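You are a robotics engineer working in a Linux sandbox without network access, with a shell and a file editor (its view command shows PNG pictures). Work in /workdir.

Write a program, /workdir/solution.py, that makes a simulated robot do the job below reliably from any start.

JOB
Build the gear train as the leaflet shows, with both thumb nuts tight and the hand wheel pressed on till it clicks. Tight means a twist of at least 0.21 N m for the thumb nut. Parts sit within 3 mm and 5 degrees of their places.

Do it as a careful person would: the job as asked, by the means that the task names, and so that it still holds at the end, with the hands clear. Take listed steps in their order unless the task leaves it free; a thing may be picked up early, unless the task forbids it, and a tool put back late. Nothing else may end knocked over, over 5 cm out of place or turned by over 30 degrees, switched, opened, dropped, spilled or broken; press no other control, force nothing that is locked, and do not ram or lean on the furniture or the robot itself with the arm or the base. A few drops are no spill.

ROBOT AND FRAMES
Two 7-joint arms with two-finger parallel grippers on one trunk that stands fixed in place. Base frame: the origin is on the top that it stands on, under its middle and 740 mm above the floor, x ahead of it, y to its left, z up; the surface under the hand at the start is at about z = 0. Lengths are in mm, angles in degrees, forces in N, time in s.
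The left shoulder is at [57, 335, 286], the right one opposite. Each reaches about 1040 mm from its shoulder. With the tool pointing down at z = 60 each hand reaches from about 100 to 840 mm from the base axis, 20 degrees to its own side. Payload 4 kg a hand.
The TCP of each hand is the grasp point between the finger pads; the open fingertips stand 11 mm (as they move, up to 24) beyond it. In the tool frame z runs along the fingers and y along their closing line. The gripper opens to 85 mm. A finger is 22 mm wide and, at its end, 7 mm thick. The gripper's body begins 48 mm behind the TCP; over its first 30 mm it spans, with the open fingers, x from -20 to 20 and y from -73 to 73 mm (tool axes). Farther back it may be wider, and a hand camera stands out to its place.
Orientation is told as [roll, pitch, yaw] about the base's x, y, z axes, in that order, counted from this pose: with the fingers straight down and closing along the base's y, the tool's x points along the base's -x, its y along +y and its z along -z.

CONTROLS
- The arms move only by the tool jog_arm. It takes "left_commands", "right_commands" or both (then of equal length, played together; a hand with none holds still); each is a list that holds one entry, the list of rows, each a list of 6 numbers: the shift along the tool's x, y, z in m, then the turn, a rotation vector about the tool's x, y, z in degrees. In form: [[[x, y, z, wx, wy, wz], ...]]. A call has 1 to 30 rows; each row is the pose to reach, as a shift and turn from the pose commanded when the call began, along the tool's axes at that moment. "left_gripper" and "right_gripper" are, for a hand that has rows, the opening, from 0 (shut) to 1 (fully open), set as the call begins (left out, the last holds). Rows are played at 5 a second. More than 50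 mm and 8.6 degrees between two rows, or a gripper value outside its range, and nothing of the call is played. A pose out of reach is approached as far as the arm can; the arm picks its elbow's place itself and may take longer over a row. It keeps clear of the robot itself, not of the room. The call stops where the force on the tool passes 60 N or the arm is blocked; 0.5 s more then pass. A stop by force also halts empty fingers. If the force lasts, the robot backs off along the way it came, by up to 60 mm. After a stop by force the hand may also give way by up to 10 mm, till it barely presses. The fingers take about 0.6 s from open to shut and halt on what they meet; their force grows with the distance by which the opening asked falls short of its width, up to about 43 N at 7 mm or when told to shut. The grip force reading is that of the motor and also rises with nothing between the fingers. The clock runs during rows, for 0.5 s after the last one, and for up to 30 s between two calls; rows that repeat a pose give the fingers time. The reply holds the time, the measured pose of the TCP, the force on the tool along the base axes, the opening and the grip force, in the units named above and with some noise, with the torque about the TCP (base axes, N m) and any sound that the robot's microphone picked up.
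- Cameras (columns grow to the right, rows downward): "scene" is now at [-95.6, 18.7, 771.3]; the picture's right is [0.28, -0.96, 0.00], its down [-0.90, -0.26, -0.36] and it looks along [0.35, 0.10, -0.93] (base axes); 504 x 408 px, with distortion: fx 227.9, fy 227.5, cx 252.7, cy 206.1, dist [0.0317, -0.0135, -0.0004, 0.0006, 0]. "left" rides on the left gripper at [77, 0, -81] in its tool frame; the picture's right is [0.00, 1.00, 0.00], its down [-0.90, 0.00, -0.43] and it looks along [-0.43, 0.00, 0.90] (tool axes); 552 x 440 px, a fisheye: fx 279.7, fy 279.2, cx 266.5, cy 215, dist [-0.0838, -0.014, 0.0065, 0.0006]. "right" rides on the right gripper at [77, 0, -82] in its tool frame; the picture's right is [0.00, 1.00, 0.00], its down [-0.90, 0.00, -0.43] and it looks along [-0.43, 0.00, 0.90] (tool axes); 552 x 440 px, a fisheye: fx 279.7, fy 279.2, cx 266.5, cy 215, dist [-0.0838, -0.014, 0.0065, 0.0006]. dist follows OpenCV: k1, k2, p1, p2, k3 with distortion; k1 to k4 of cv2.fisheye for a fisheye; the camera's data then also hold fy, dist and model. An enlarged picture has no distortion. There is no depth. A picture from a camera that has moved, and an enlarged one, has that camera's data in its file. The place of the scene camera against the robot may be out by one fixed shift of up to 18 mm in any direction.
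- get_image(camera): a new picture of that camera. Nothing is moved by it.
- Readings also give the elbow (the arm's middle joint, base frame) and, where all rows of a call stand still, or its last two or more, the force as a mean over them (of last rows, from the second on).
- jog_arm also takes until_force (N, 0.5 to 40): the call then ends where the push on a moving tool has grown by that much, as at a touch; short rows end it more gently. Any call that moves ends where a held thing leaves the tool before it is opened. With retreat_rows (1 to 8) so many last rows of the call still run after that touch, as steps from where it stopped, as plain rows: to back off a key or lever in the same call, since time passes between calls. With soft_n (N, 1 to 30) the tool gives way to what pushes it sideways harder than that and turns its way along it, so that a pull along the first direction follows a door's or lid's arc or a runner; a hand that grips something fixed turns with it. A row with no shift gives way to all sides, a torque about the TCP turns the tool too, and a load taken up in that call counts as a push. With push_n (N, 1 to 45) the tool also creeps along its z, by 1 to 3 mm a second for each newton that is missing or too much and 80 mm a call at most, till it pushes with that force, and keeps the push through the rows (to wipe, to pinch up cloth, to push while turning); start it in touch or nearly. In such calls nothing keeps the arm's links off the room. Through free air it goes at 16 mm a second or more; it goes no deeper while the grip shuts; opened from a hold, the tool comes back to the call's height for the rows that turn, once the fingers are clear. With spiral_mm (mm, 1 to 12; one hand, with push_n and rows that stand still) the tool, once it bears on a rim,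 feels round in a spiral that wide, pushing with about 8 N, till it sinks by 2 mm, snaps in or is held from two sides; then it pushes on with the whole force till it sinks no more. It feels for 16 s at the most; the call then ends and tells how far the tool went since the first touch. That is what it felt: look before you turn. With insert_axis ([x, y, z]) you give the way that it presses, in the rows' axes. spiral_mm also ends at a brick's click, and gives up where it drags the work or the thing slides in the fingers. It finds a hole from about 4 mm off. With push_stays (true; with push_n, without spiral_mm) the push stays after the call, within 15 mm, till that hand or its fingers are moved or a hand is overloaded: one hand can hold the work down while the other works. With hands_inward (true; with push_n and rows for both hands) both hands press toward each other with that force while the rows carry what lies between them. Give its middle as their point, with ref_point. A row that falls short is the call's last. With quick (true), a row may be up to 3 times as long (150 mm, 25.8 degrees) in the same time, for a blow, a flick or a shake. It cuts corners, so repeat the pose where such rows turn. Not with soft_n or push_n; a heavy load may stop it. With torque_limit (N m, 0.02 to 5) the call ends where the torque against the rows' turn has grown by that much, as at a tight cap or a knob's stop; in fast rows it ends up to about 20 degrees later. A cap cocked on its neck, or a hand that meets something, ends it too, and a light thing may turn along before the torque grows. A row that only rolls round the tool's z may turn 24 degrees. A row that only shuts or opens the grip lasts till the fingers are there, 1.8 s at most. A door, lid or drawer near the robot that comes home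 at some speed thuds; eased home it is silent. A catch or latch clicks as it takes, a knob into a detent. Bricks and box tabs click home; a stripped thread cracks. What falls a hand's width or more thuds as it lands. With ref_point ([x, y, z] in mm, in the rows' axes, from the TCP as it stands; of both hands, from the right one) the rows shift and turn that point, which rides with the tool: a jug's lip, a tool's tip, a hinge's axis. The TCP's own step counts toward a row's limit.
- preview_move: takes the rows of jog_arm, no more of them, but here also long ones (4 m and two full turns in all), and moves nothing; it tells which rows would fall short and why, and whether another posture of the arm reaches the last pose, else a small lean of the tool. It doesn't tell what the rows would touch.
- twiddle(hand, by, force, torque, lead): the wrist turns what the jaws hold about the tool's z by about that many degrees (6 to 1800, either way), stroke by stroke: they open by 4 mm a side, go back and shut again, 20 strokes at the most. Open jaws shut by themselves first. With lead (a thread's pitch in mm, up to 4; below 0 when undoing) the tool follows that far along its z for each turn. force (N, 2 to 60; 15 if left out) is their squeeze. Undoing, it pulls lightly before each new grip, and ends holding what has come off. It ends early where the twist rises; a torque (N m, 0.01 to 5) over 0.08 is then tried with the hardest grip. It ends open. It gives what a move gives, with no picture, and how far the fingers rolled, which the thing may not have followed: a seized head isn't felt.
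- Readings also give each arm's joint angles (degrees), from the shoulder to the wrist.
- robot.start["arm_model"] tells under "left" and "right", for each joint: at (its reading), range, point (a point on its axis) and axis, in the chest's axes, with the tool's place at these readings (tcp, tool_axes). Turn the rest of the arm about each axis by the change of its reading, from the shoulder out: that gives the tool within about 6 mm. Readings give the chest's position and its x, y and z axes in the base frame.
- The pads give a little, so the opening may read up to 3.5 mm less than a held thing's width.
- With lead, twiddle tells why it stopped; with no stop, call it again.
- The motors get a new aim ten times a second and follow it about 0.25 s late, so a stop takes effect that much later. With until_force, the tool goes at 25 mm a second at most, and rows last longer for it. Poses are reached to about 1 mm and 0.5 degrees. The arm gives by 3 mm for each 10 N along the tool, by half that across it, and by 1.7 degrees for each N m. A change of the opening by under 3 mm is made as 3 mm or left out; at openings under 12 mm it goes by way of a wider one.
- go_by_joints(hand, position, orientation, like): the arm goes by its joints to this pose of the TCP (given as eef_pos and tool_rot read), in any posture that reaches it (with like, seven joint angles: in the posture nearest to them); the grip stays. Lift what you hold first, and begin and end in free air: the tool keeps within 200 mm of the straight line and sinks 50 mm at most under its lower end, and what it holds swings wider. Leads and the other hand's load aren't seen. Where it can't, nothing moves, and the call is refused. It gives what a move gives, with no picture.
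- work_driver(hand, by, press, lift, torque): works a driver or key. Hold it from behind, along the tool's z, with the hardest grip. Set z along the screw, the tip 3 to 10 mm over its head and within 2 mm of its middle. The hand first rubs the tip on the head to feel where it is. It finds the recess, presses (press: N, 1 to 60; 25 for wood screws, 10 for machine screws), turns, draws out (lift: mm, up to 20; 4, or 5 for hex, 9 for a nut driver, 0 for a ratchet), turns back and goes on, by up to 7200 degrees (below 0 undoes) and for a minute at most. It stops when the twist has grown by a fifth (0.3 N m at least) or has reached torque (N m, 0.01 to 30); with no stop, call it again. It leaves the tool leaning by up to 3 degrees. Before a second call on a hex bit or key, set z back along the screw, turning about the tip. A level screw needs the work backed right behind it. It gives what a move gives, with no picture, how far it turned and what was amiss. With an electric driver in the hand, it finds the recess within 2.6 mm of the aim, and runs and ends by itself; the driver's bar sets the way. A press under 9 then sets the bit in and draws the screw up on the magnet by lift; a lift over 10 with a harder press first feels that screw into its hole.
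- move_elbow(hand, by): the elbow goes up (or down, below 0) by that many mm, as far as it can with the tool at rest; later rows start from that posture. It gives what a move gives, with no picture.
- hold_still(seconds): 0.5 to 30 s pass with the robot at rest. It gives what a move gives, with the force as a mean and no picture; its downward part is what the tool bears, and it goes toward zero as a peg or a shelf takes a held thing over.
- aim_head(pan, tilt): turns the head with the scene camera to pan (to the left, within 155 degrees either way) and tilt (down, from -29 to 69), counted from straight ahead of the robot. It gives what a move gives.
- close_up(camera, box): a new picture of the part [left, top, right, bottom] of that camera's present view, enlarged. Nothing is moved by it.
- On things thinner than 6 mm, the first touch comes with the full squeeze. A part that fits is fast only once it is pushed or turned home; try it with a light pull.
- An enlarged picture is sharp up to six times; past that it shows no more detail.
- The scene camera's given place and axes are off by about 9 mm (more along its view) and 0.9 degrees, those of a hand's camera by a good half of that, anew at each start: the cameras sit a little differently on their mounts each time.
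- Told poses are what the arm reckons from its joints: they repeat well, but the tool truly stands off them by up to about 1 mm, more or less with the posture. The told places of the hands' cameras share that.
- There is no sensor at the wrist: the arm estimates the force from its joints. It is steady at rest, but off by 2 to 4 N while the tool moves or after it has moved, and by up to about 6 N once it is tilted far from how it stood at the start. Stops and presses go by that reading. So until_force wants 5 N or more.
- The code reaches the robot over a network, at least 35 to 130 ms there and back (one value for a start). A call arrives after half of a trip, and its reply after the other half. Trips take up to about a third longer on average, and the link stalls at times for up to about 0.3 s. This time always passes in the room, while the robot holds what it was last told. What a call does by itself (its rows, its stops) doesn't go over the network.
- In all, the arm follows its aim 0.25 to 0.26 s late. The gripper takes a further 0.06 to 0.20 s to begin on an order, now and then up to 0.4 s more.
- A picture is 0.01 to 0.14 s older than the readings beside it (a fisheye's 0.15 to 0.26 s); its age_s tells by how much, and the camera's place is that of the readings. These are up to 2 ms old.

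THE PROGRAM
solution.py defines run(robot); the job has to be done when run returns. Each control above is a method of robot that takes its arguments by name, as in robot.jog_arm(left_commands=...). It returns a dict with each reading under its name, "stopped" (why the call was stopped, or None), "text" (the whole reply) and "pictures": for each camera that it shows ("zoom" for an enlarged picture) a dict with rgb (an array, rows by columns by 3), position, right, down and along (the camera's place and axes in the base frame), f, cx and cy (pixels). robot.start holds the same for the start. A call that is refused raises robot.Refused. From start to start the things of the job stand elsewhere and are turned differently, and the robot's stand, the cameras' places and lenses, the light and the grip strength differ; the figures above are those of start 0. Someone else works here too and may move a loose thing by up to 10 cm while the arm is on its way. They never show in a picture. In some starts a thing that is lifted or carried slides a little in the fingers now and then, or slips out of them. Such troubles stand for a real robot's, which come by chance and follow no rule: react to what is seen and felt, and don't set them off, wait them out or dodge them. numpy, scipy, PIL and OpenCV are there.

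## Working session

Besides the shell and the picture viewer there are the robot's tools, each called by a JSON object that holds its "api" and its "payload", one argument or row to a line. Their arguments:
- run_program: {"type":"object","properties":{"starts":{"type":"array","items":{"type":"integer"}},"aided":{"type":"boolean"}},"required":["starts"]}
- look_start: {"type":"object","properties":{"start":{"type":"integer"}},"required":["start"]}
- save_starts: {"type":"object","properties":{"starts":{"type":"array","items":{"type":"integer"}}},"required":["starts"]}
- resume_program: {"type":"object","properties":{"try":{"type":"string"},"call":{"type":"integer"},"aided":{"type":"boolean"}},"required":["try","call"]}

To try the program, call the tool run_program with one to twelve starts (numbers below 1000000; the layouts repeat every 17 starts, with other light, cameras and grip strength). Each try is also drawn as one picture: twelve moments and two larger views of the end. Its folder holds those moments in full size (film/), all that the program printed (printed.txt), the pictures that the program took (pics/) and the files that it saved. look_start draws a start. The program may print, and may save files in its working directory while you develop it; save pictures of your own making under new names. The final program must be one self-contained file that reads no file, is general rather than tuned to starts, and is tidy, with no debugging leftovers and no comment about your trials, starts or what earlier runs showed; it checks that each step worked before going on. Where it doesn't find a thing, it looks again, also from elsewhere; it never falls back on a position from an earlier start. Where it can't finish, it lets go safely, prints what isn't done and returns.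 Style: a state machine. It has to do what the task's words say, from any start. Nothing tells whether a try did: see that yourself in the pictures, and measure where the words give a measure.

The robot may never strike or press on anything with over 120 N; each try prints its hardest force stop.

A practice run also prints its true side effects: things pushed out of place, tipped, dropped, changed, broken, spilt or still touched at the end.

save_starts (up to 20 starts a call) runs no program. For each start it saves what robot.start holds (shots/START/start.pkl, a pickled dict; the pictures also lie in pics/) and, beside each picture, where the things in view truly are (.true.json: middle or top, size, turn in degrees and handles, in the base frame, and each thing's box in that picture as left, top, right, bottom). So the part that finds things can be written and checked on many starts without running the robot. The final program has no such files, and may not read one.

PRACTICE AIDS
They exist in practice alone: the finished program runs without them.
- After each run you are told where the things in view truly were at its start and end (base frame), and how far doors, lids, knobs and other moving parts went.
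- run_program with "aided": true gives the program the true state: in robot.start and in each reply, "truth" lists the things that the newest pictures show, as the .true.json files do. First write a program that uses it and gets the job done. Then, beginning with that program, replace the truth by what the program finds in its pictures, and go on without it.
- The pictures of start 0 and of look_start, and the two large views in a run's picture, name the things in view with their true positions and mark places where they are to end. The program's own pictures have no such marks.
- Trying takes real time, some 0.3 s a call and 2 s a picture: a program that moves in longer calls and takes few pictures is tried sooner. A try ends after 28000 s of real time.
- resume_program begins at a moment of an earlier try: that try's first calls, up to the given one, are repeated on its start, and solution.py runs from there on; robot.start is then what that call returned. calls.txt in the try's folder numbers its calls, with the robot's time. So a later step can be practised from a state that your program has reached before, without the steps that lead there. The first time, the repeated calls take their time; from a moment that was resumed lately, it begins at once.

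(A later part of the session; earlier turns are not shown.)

View /workdir/work/m1.png

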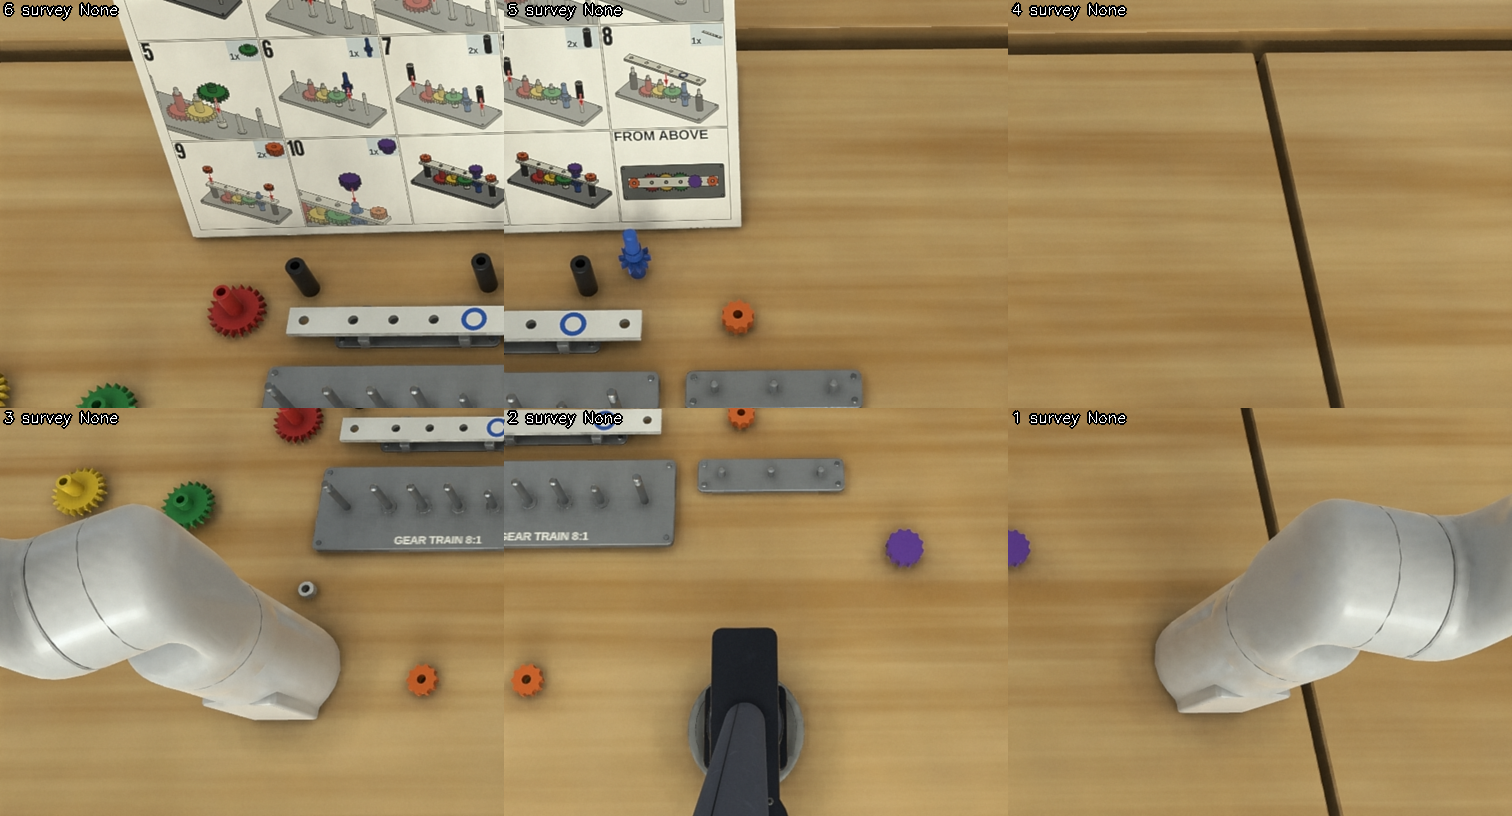

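View /workdir/work/m.png

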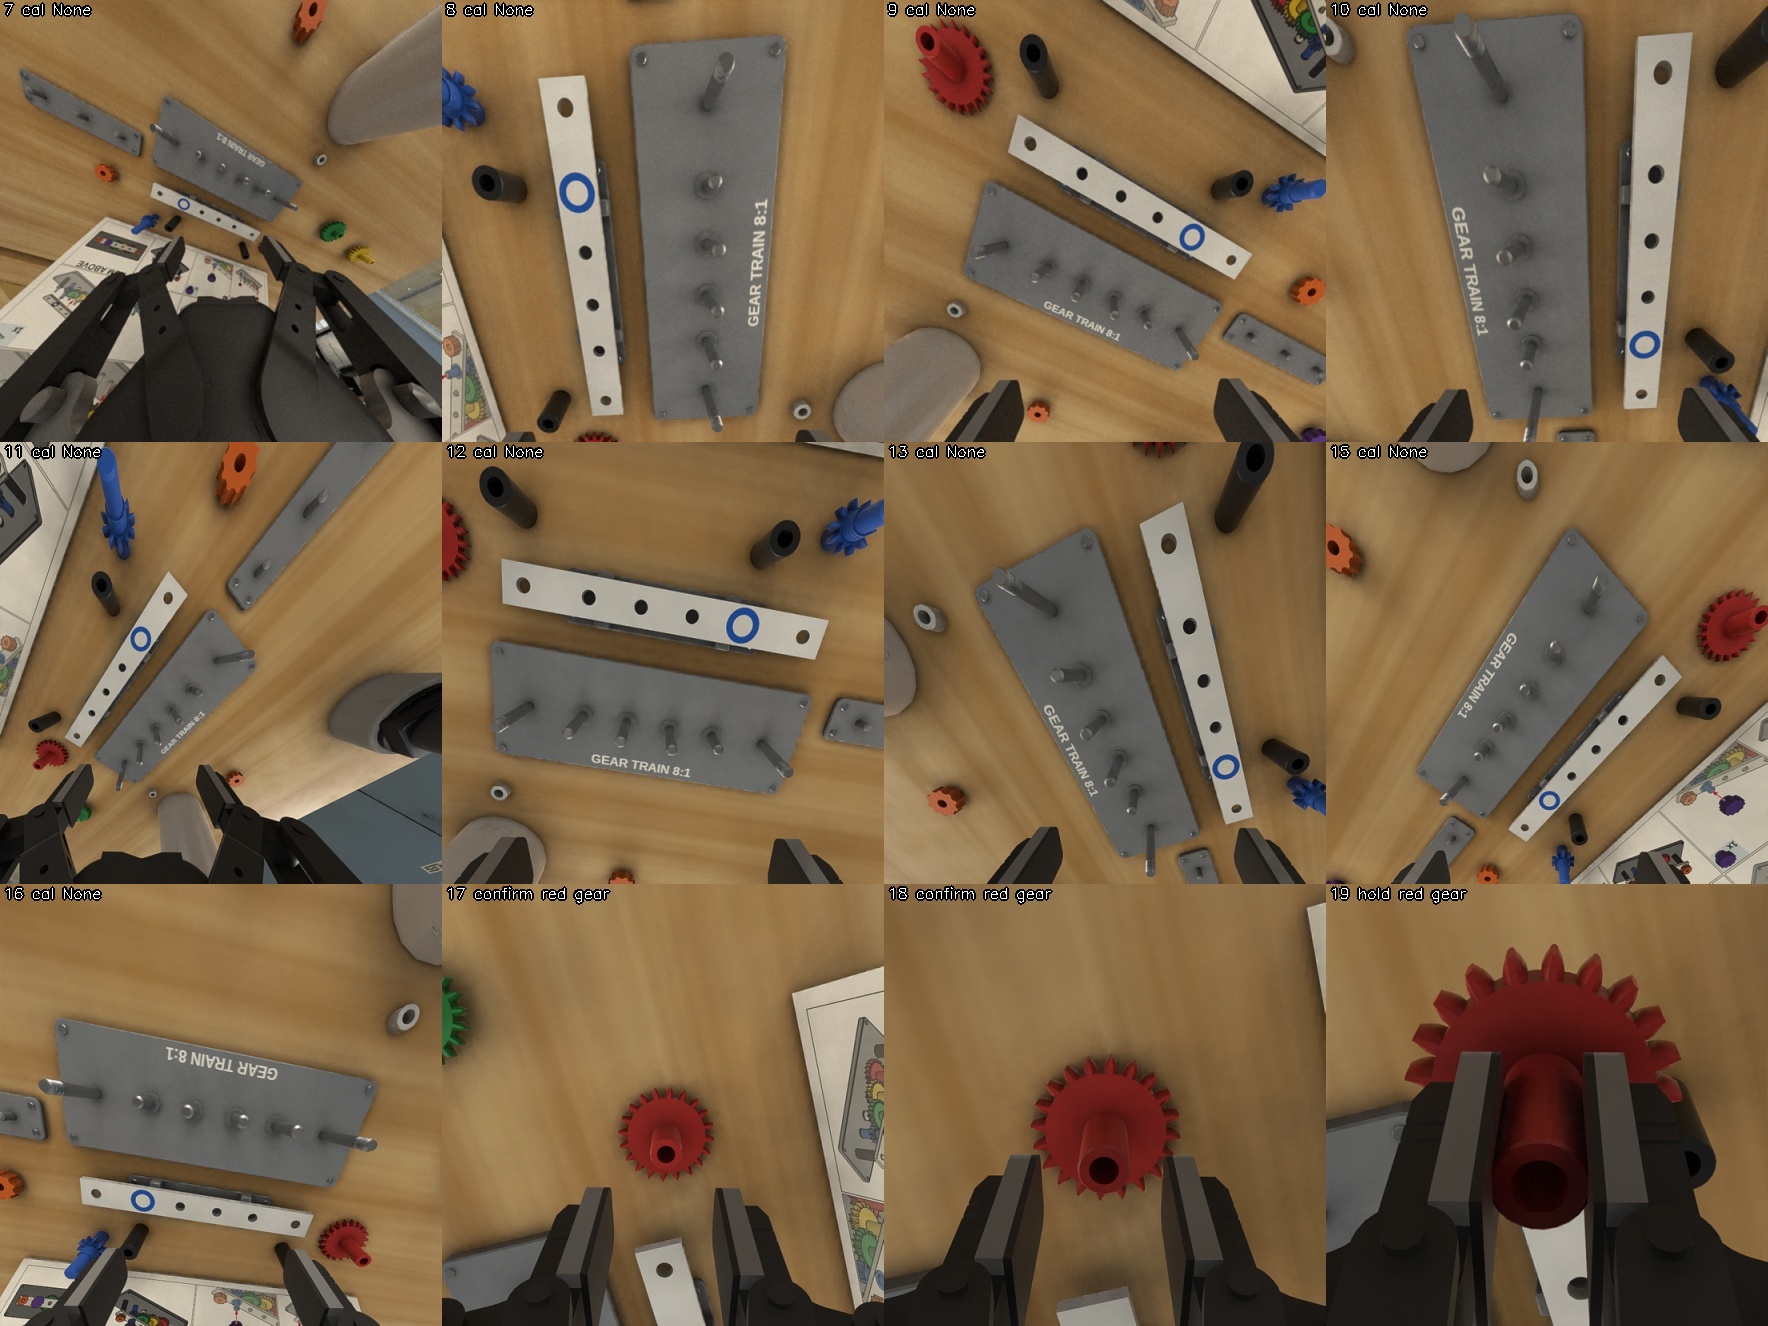

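```bash
cd /workdir; python3 -c "
import pickle,numpy as np
np.set_printoptions(precision=2,suppress=True,linewidth=200)
s=pickle.load(open('shots/3/start.pkl','rb'))
for side in ('left','right'):
    m=s['arm_model'][side]
    for k,v in m.items(): print(side,k,np.array(v).tolist())
"; grep -n -A60 "CHOOSE_GRASP yellow" runs/014_start20/detail.txt | cut -c1-230 | awk '!s[substr($0,6,110)]++' | head -50
```

```text
left at [20.02, 13.88, 53.99, 100.6, -11.79, 71.54, -143.02]
left range [[-175.0, 175.0], [-126.0, 126.0], [-175.0, 175.0], [2.0, 145.0], [-175.0, 175.0], [-117.0, 117.0], [-175.0, 175.0]]
left point [[60.0, 330.0, -128.3], [61.8, 335.0, 0.0], [111.4, 323.8, 204.3], [162.3, 301.2, 407.3], [323.7, 414.8, 339.9], [404.0, 475.1, 306.4], [404.1, 474.9, 138.9]]
left axis [[0.0, 0.0, -1.0], [0.3424, 0.9395, 0.0], [0.2254, -0.0821, 0.9708], [-0.5366, 0.8212, 0.194], [0.7579, 0.5701, -0.3171], [-0.6011, 0.7992, 0.0002], [-0.0006, -0.0002, -1.0]]
left slides [False, False, False, False, False, False, False]
left tcp [404.0, 474.9, -3.2]
left tool_axes [[-1.0, 0.0005, 0.0006], [0.0005, 1.0, -0.0002], [-0.0006, -0.0002, -1.0]]
right at [47.13, 21.59, -0.59, 67.15, 0.24, 91.25, 132.29]
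right range [[-175.0, 175.0], [-126.0, 126.0], [-175.0, 175.0], [2.0, 145.0], [-175.0, 175.0], [-117.0, 117.0], [-175.0, 175.0]]
right point [[60.0, -330.0, -128.3], [63.9, -333.7, 0.0], [121.3, -281.3, 195.7], [169.2, -220.2, 391.3], [304.8, -61.9, 395.9], [376.0, 16.5, 398.3], [375.9, 16.6, 230.8]]
right axis [[0.0, 0.0, 1.0], [-0.733, 0.6803, 0.0], [-0.2503, -0.2697, -0.9299], [-0.7394, 0.6733, 0.0038], [-0.6732, -0.7392, -0.022], [-0.7393, 0.6733, -0.0004], [-0.0004, 0.0002, 1.0]]
right slides [False, False, False, False, False, False, False]
right tcp [376.0, 16.6, 88.8]
right tool_axes [[-1.0, 0.0007, -0.0004], [0.0007, 1.0, -0.0002], [0.0004, -0.0002, -1.0]]
65:CHOOSE_GRASP yellow gear cpu 1
66-  89 146.3 r [ 281.7 -117.5  302.8  -50.5    0.2] w28.8 F[ 0.8 -0.7  0.1]    | [243.0, 577.0, 20.0] rel [-561.5 -411.9  280.8] tilt 0 z [0.0, 40.0]
67-  90 150.8 r [ 115.5 -645.5  340.5  -80.     0. ] w28.8 F[0.5 1.  0.5]    | [243.0, 577.0, 20.0] rel [-1181.8  -337.3   321.1] tilt 0 z [0.0, 40.0]
68-  plan left [243. 577.   0.] 60 0.0 -75 [165. -10.   0.]
69-APPROACH yellow gear cpu 2
70-  91 154.2 l [242.6 577.1 127.9  60.1  -0.2] w30.9 F[-1.6  0.5  2.1] {'left_gripper': 0.36470588235294116}   | [243.0, 577.0, 20.0] rel [  0.5   0.2 107.9] tilt 0 z [0.0, 40.0]
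71-  94 156.3 l [243.6 576.7 123.1  60.1   0.2] w30.9 F[-1.2  0.8  2.8]    | [243.0, 577.0, 20.0] rel [ -0.4  -0.5 103.1] tilt 0 z [0.0, 40.0]
72-  95 159.5 l [243.8 576.8  75.8  60.1   0.2] w30.9 F[-0.6 -0.6  2.9] {'until_force': 9.0}   | [243.0, 577.0, 20.0] rel [-0.4 -0.7 55.8] tilt 0 z [0.0, 40.0]
73-GRASP yellow gear cpu 2
74-  98 161.7 l [242.6 577.2  75.8  60.1   0.2] w30.9 F[-0.4 -0.6  2.8]    | [243.0, 577.0, 20.0] rel [-0.2  0.5 55.8] tilt 0 z [0.0, 40.0]
75-  99 164.0 l [242.9 576.6  46.6  59.6  -0.2] w30.9 F[1.5 1.2 3.3] {'until_force': 9.0}   | [243.0, 577.0, 20.0] rel [ 0.5 -0.2 26.6] tilt 0 z [0.0, 40.0]
76-  100 165.8 l [243.  576.7  46.7  59.6  -0.1] w14.7 F[1.5 1.3 3.4] {'left_gripper': 0.0}   | [243.0, 577.0, 20.0] rel [ 0.3 -0.2 26.7] tilt 0 z [0.0, 40.0]
77-  101 167.6 l [242.5 576.2 143.7  60.1   0. ] w14.7 F[ 0.6  1.2 -0.2]    | [243.0, 577.0, 117.0] rel [ 0.9 -0.  26.7] tilt 0 z [97.0, 137.0]
78-CARRY yellow gear cpu 2
79-     preview left hand would fall short: row 5 (row 5: joint 1 at its end (1 is at the shoulder); short by 113.0 mm and 0.0 degrees; another posture of the arm reaches the last pose)
80-     preview left hand would fall short: row 5 (row 5: joint 1 at its end (1 is at the shoulder); short by 115.0 mm and 0.0 degrees; another posture of the arm reaches the last pose)
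81-     preview left hand would fall short: row 4, 5 (row 4: joint 1 at its end (1 is at the shoulder); short by 54.0 mm and 30.0 degrees; another posture of the arm reaches the last pos
83-     preview left hand would fall short: row 5 (row 5: joint 1 at its end (1 is at the shoulder); short by 112.0 mm and 0.0 degrees; another posture of the arm reaches the last pose)
88-     preview left hand would fall short: row 4, 5 (row 4: joint 1 at its end (1 is at the shoulder); short by 38.0 mm and 17.0 degrees; another posture of the arm reaches the last pos
93-     preview left hand would fall short: row 4, 5 (row 4: joint 1 at its end (1 is at the shoulder); short by 10.0 mm and 3.0 degrees; another posture of the arm reaches the last pose
94-     preview left hand would fall short: row 4, 5 (row 4: joint 1 at its end (1 is at the shoulder); short by 13.0 mm and 4.0 degrees; another posture of the arm reaches the last pose
95-     preview left hand would fall short: row 5 (row 5: joint 1 at its end (1 is at the shoulder); short by 111.0 mm and 0.0 degrees; another posture of the arm reaches the last pose)
97-     preview left hand would fall short: row 4, 5 (row 4: joint 1 at its end (1 is at the shoulder); short by 24.0 mm and 9.0 degrees; another posture of the arm reaches the last pose
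98-     preview left hand would fall short: row 4, 5 (row 4: joint 1 at its end (1 is at the shoulder); short by 25.0 mm and 9.0 degrees; another posture of the arm reaches the last pose
99-     preview left hand would fall short: row 5 (row 5: joint 1 at its end (1 is at the shoulder); short by 128.0 mm and 1.0 degrees; another posture of the arm reaches the last pose)
100-     preview left hand would fall short: row 3, 4, 5 (row 3: joint 1 at its end (1 is at the shoulder); short by 35.0 mm and 25.0 degrees; another posture of the arm reaches the last 
101-     preview left hand would fall short: row 5 (row 5: joint 1 at its end (1 is at the shoulder); short by 129.0 mm and 0.0 degrees; another posture of the arm reaches the last pose)
103-     preview left hand would fall short: row 5 (row 5: joint 1 at its end (1 is at the shoulder); short by 113.0 mm and 0.0 degrees; another posture of the arm reaches the last pose)
105-     preview left hand would fall short: row 5 (row 5: joint 1 at its end (1 is at the shoulder); short by 112.0 mm and 28.0 degrees; another posture of the arm reaches the last pose)
107-     preview left hand would fall short: row 5 (row 5: joint 1 at its end (1 is at the shoulder); short by 124.0 mm and 0.0 degrees; another posture of the arm reaches the last pose)
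109-SETBACK no clear way for the left arm
110-RECOVER yellow gear cpu 2
111-  104 173.2 l [242.5 576.1 143.4  60.1   0. ] w30.9 F[ 0.5  1.2 -0.1] {'left_gripper': 0.36470588235294116}  ['heard: thud'] | [240.0, 576.0, 20.0] rel [ -1.3  -2.3 123.4] tilt 0 z [0.0, 40.0]
112-  105 176.4 l [115.9 644.9 340.8  80.    0. ] w30.9 F[1.5 1.1 0.9]    | [240.0, 576.0, 20.0] rel [-46.3 134.2 320.8] tilt 0 z [0.0, 40.0]
113-FIND yellow gear cpu 2
114:CHOOSE_GRASP yellow gear cpu 2
115-  plan left [240. 576.   0.] 60 0.0 -75 [165. -10.   0.]
116-APPROACH yellow gear cpu 2
117-  108 181.5 l [240.  576.1 128.2  60.2   0.1] w30.9 F[-1.9  2.2  1.3] {'left_gripper': 0.36470588235294116}   | [240.0, 576.0, 20.0] rel [ -0.3   0.2 108.2] tilt 0 z [0.0, 40.0]
118-  111 183.8 l [240.3 576.  122.8  59.7   0.1] w30.9 F[-0.3  1.4  2.6]    | [240.0, 576.0, 20.0] rel [ -0.3  -0.1 102.8] tilt 0 z [0.0, 40.0]
119-  112 186.9 l [240.  575.9  76.4  59.7   0.1] w30.9 F[-0.2  1.5  2.1] {'until_force': 9.0}   | [240.0, 576.0, 20.0] rel [-0.   0.  56.4] tilt 0 z [0.0, 40.0]
120-GRASP yellow gear cpu 2
121-  115 189.3 l [240.1 576.1  76.5  60.3  -0.3] w30.9 F[-0.2  1.5  2. ]    | [240.0, 576.0, 20.0] rel [ 0.2 -0.2 56.5] tilt 0 z [0.0, 40.0]
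122-  116 190.3 l [240.  575.9  76.5  60.2   0.1] w30.9 F[-0.2  1.4  1.9]    | [240.0, 576.0, 20.0] rel [-0.   0.  56.5] tilt 0 z [0.0, 40.0]
123-  117 192.7 l [240.  575.9  45.6  60.2   0.1] w30.9 F[-0.3  1.6  3.2] {'until_force': 9.0}   | [240.0, 576.0, 20.0] rel [ 0.  -0.  25.6] tilt 0 z [0.0, 40.0]
124-  118 194.4 l [240.  576.   45.7  60.2   0.1] w14.7 F[-0.2  1.6  3.5] {'left_gripper': 0.0}   | [240.0, 576.0, 20.0] rel [-0.   0.  25.7] tilt 0 z [0.0, 40.0]
125-  119 196.2 l [239.7 575.9 143.6  59.7  -0.1] w14.7 F[-0.6  1.8  0.5]    | [240.0, 576.0, 118.0] rel [ 0.3  0.1 25.6] tilt 0 z [98.0, 138.0]
126-CARRY yellow gear cpu 2
127-     preview left hand would fall short: row 5 (row 5: joint 1 at its end (1 is at the shoulder); short by 115.0 mm and 0.0 degrees; another posture of the arm reaches the last pose)
128-     preview left hand would fall short: row 4, 5 (row 4: joint 1 at its end (1 is at the shoulder); short by 52.0 mm and 28.0 degrees; another posture of the arm reaches the last pos
```

```bash
cd /workdir; python3 -c "
import pickle,numpy as np
np.set_printoptions(precision=0,suppress=True,linewidth=200)
for r in ['014_start20','014_start22']:
  L=pickle.load(open(f'runs/{r}/log.pkl','rb'))
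  last=None
  for i,e in enumerate(L):
    s=e['cam']
    if s=='scene': 
        if i==0: print('park',np.array(e['read']['left_joint angles']),np.array(e['read']['right_joint angles']))
        continue
    p=np.array(e['read'][s+'_eef_pos']); sh=np.array([60,330 if s=='left' else -330]); d=p[:2]-sh
    if last is not None and np.linalg.norm(p[:2]-last)<5: continue
    last=p[:2]
    print(r[-2:],i,s[0],e['tag'],p,'az %.0f r %.0f'%(np.degrees(np.arctan2(d[1],d[0])),np.hypot(*d)),np.array(e['read'][s+'_joint angles']),np.array(e['read'][s+'_elbow']))
"
```

```text
park [-23.   0.  59. 100.  -0.  80.   2.] [-12.  -0.  69. 100.   0.  80.   1.]
20 7 l cal [292. 216. 128.] az -26 r 258 [144. -33.  99. 136.  46.  48.  75.] [248. 450. 643.]
20 8 l cal [261. 235. 190.] az -25 r 223 [108. -15.  72. 135.  18.  51.  45.] [101. 424. 694.]
20 9 l cal [229. 184. 190.] az -41 r 224 [ 83.  -4.  41. 134.   4.  49. -72.] [ 64. 357. 706.]
20 10 l cal [258. 166. 128.] az -40 r 257 [  82.   14.   51.  136.  -19.   37. -104.] [ 83. 222. 692.]
20 11 r cal [238. 226. 128.] az 72 r 583 [  60.   49.  -26.   70.   21.   66. -137.] [225. -62. 565.]
20 12 r cal [225. 195. 190.] az 73 r 551 [ 51.  45. -42.  73.  30.  73. -84.] [ 248. -105.  588.]
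20 13 r cal [248. 167. 128.] az 69 r 532 [ 42.  52. -54.  82.  44.  68. -32.] [ 311. -119.  550.]
20 15 r cal [282. 172. 190.] az 66 r 549 [ 36.  55. -68.  73.  50.  83.  30.] [ 340. -135.  532.]
20 16 r cal [294. 206. 128.] az 66 r 585 [ 38.  67. -75.  68.  63.  85.  87.] [367. -99. 458.]
20 17 r confirm [328. 366. 128.] az 69 r 746 [ 58.  72. -58.  31.  55.  81.  -8.] [281.   1. 424.]
20 20 r confirm [105. 140. 128.] az 84 r 472 [ 49.  50. -64.  95.  49.  66. -36.] [278. -94. 558.]
20 23 r hold [224. 254. 106.] az 74 r 607 [ 51.  64. -60.  64.  53.  77. -14.] [302. -44. 478.]
20 25 l confirm [242. 577. 128.] az 54 r 307 [ 69. -50.  91. 128.  57.  66. -70.] [-41. 631. 562.]
park [-25.  -0.  56. 100.   0.  80.   1.] [ 13.  -7.  87. 101.   7.  80.  -7.]
22 7 l cal [361. -97. 128.] az -55 r 522 [ 44.  40. -18.  85.  14.  57. 112.] [258. 147. 609.]
22 8 l cal [342. -70. 190.] az -55 r 489 [52. 30. -4. 88.  2. 61. 62.] [194. 165. 649.]
22 9 l cal [307. -70. 128.] az -58 r 470 [66. 33. 12. 97. -8. 51.  7.] [159. 121. 637.]
22 11 l cal [ 291. -100.  190.] az -62 r 488 [ 80.  32.  29.  89. -16.  64. -49.] [105. 109. 641.]
22 12 l cal [ 309. -130.  128.] az -62 r 523 [ 85.  43.  42.  87. -31.  62. -99.] [ 91.  40. 589.]
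22 13 r cal [319. -66. 125.] az 46 r 370 [  32.   25.  -18.  116.   11.   42. -136.] [ 210. -243.  669.]
22 14 r cal [293. -88. 190.] az 46 r 336 [ 17.  16. -35. 116.  12.  52. -78.] [ 166. -304.  692.]
22 15 r cal [ 299. -122.  128.] az 41 r 317 [  6.  25. -46. 124.  26.  42. -28.] [ 231. -320.  670.]
22 17 r cal [ 332. -134.  190.] az 36 r 335 [-15.  28. -70. 115.  31.  58.  32.] [ 241. -389.  661.]
22 18 r cal [ 359. -111.  128.] az 36 r 371 [-10.  47. -74. 114.  52.  62.  73.] [ 355. -391.  580.]
22 19 r confirm [225. 259. 128.] az 74 r 611 [ 57.  56. -43.  62.  36.  74. -20.] [257. -43. 521.]
22 22 r hold [263. -86. 105.] az 50 r 317 [  5.  39. -66. 125.  49.  49.  33.] [ 318. -319.  618.]
22 24 r confirm [112.   8. 128.] az 81 r 342 [ 50.  26. -41. 120.  25.  43. -62.] [ 180. -197.  666.]
22 27 r hold [ 288. -111.  114.] az 44 r 316 [  31.   20.  -16.  126.   10.   35. -100.] [ 188. -260.  681.]
22 29 l confirm [190.  -5. 128.] az -69 r 359 [ 84.  22.  19. 118. -10.  41.  17.] [ 84. 171. 675.]
22 32 l hold [ 314. -137.   93.] az -61 r 531 [ 76.  44.  26.  86. -22.  55.   1.] [137.  46. 586.]
22 34 r confirm [182.  92. 126.] az 74 r 439 [ 71.  30.  -4. 103.   2.  47.  -1.] [ 133. -132.  650.]
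22 37 r hold [ 313. -137.  114.] az 37 r 318 [ 60.  21.  29. 127. -17.  36. -64.] [ 141. -201.  678.]
22 39 r confirm [ 494. -470.  128.] az -18 r 456 [ -2.  32.  24. 101. -17.  50.  18.] [ 287. -344.  640.]
22 42 r hold [ 339. -162.  117.] az 31 r 326 [ 50.  20.  24. 125. -13.  37. -61.] [ 160. -220.  679.]
22 44 r confirm [461. -84. 128.] az 32 r 470 [  55.   36.   37.   98.  -26.   54. -113.] [ 209. -127.  623.]
22 47 r hold [232. -55. 117.] az 58 r 324 [ 39.  22. -24. 124.  15.  36.  61.] [ 184. -239.  678.]
22 49 r confirm [ 526. -210.  128.] az 14 r 482 [20. 34.  9. 95. -7. 51.  7.] [ 284. -254.  634.]
22 52 r hold [ 370. -193.  117.] az 24 r 339 [ 42.  22.  23. 123. -14.  37. -54.] [ 181. -230.  676.]
```

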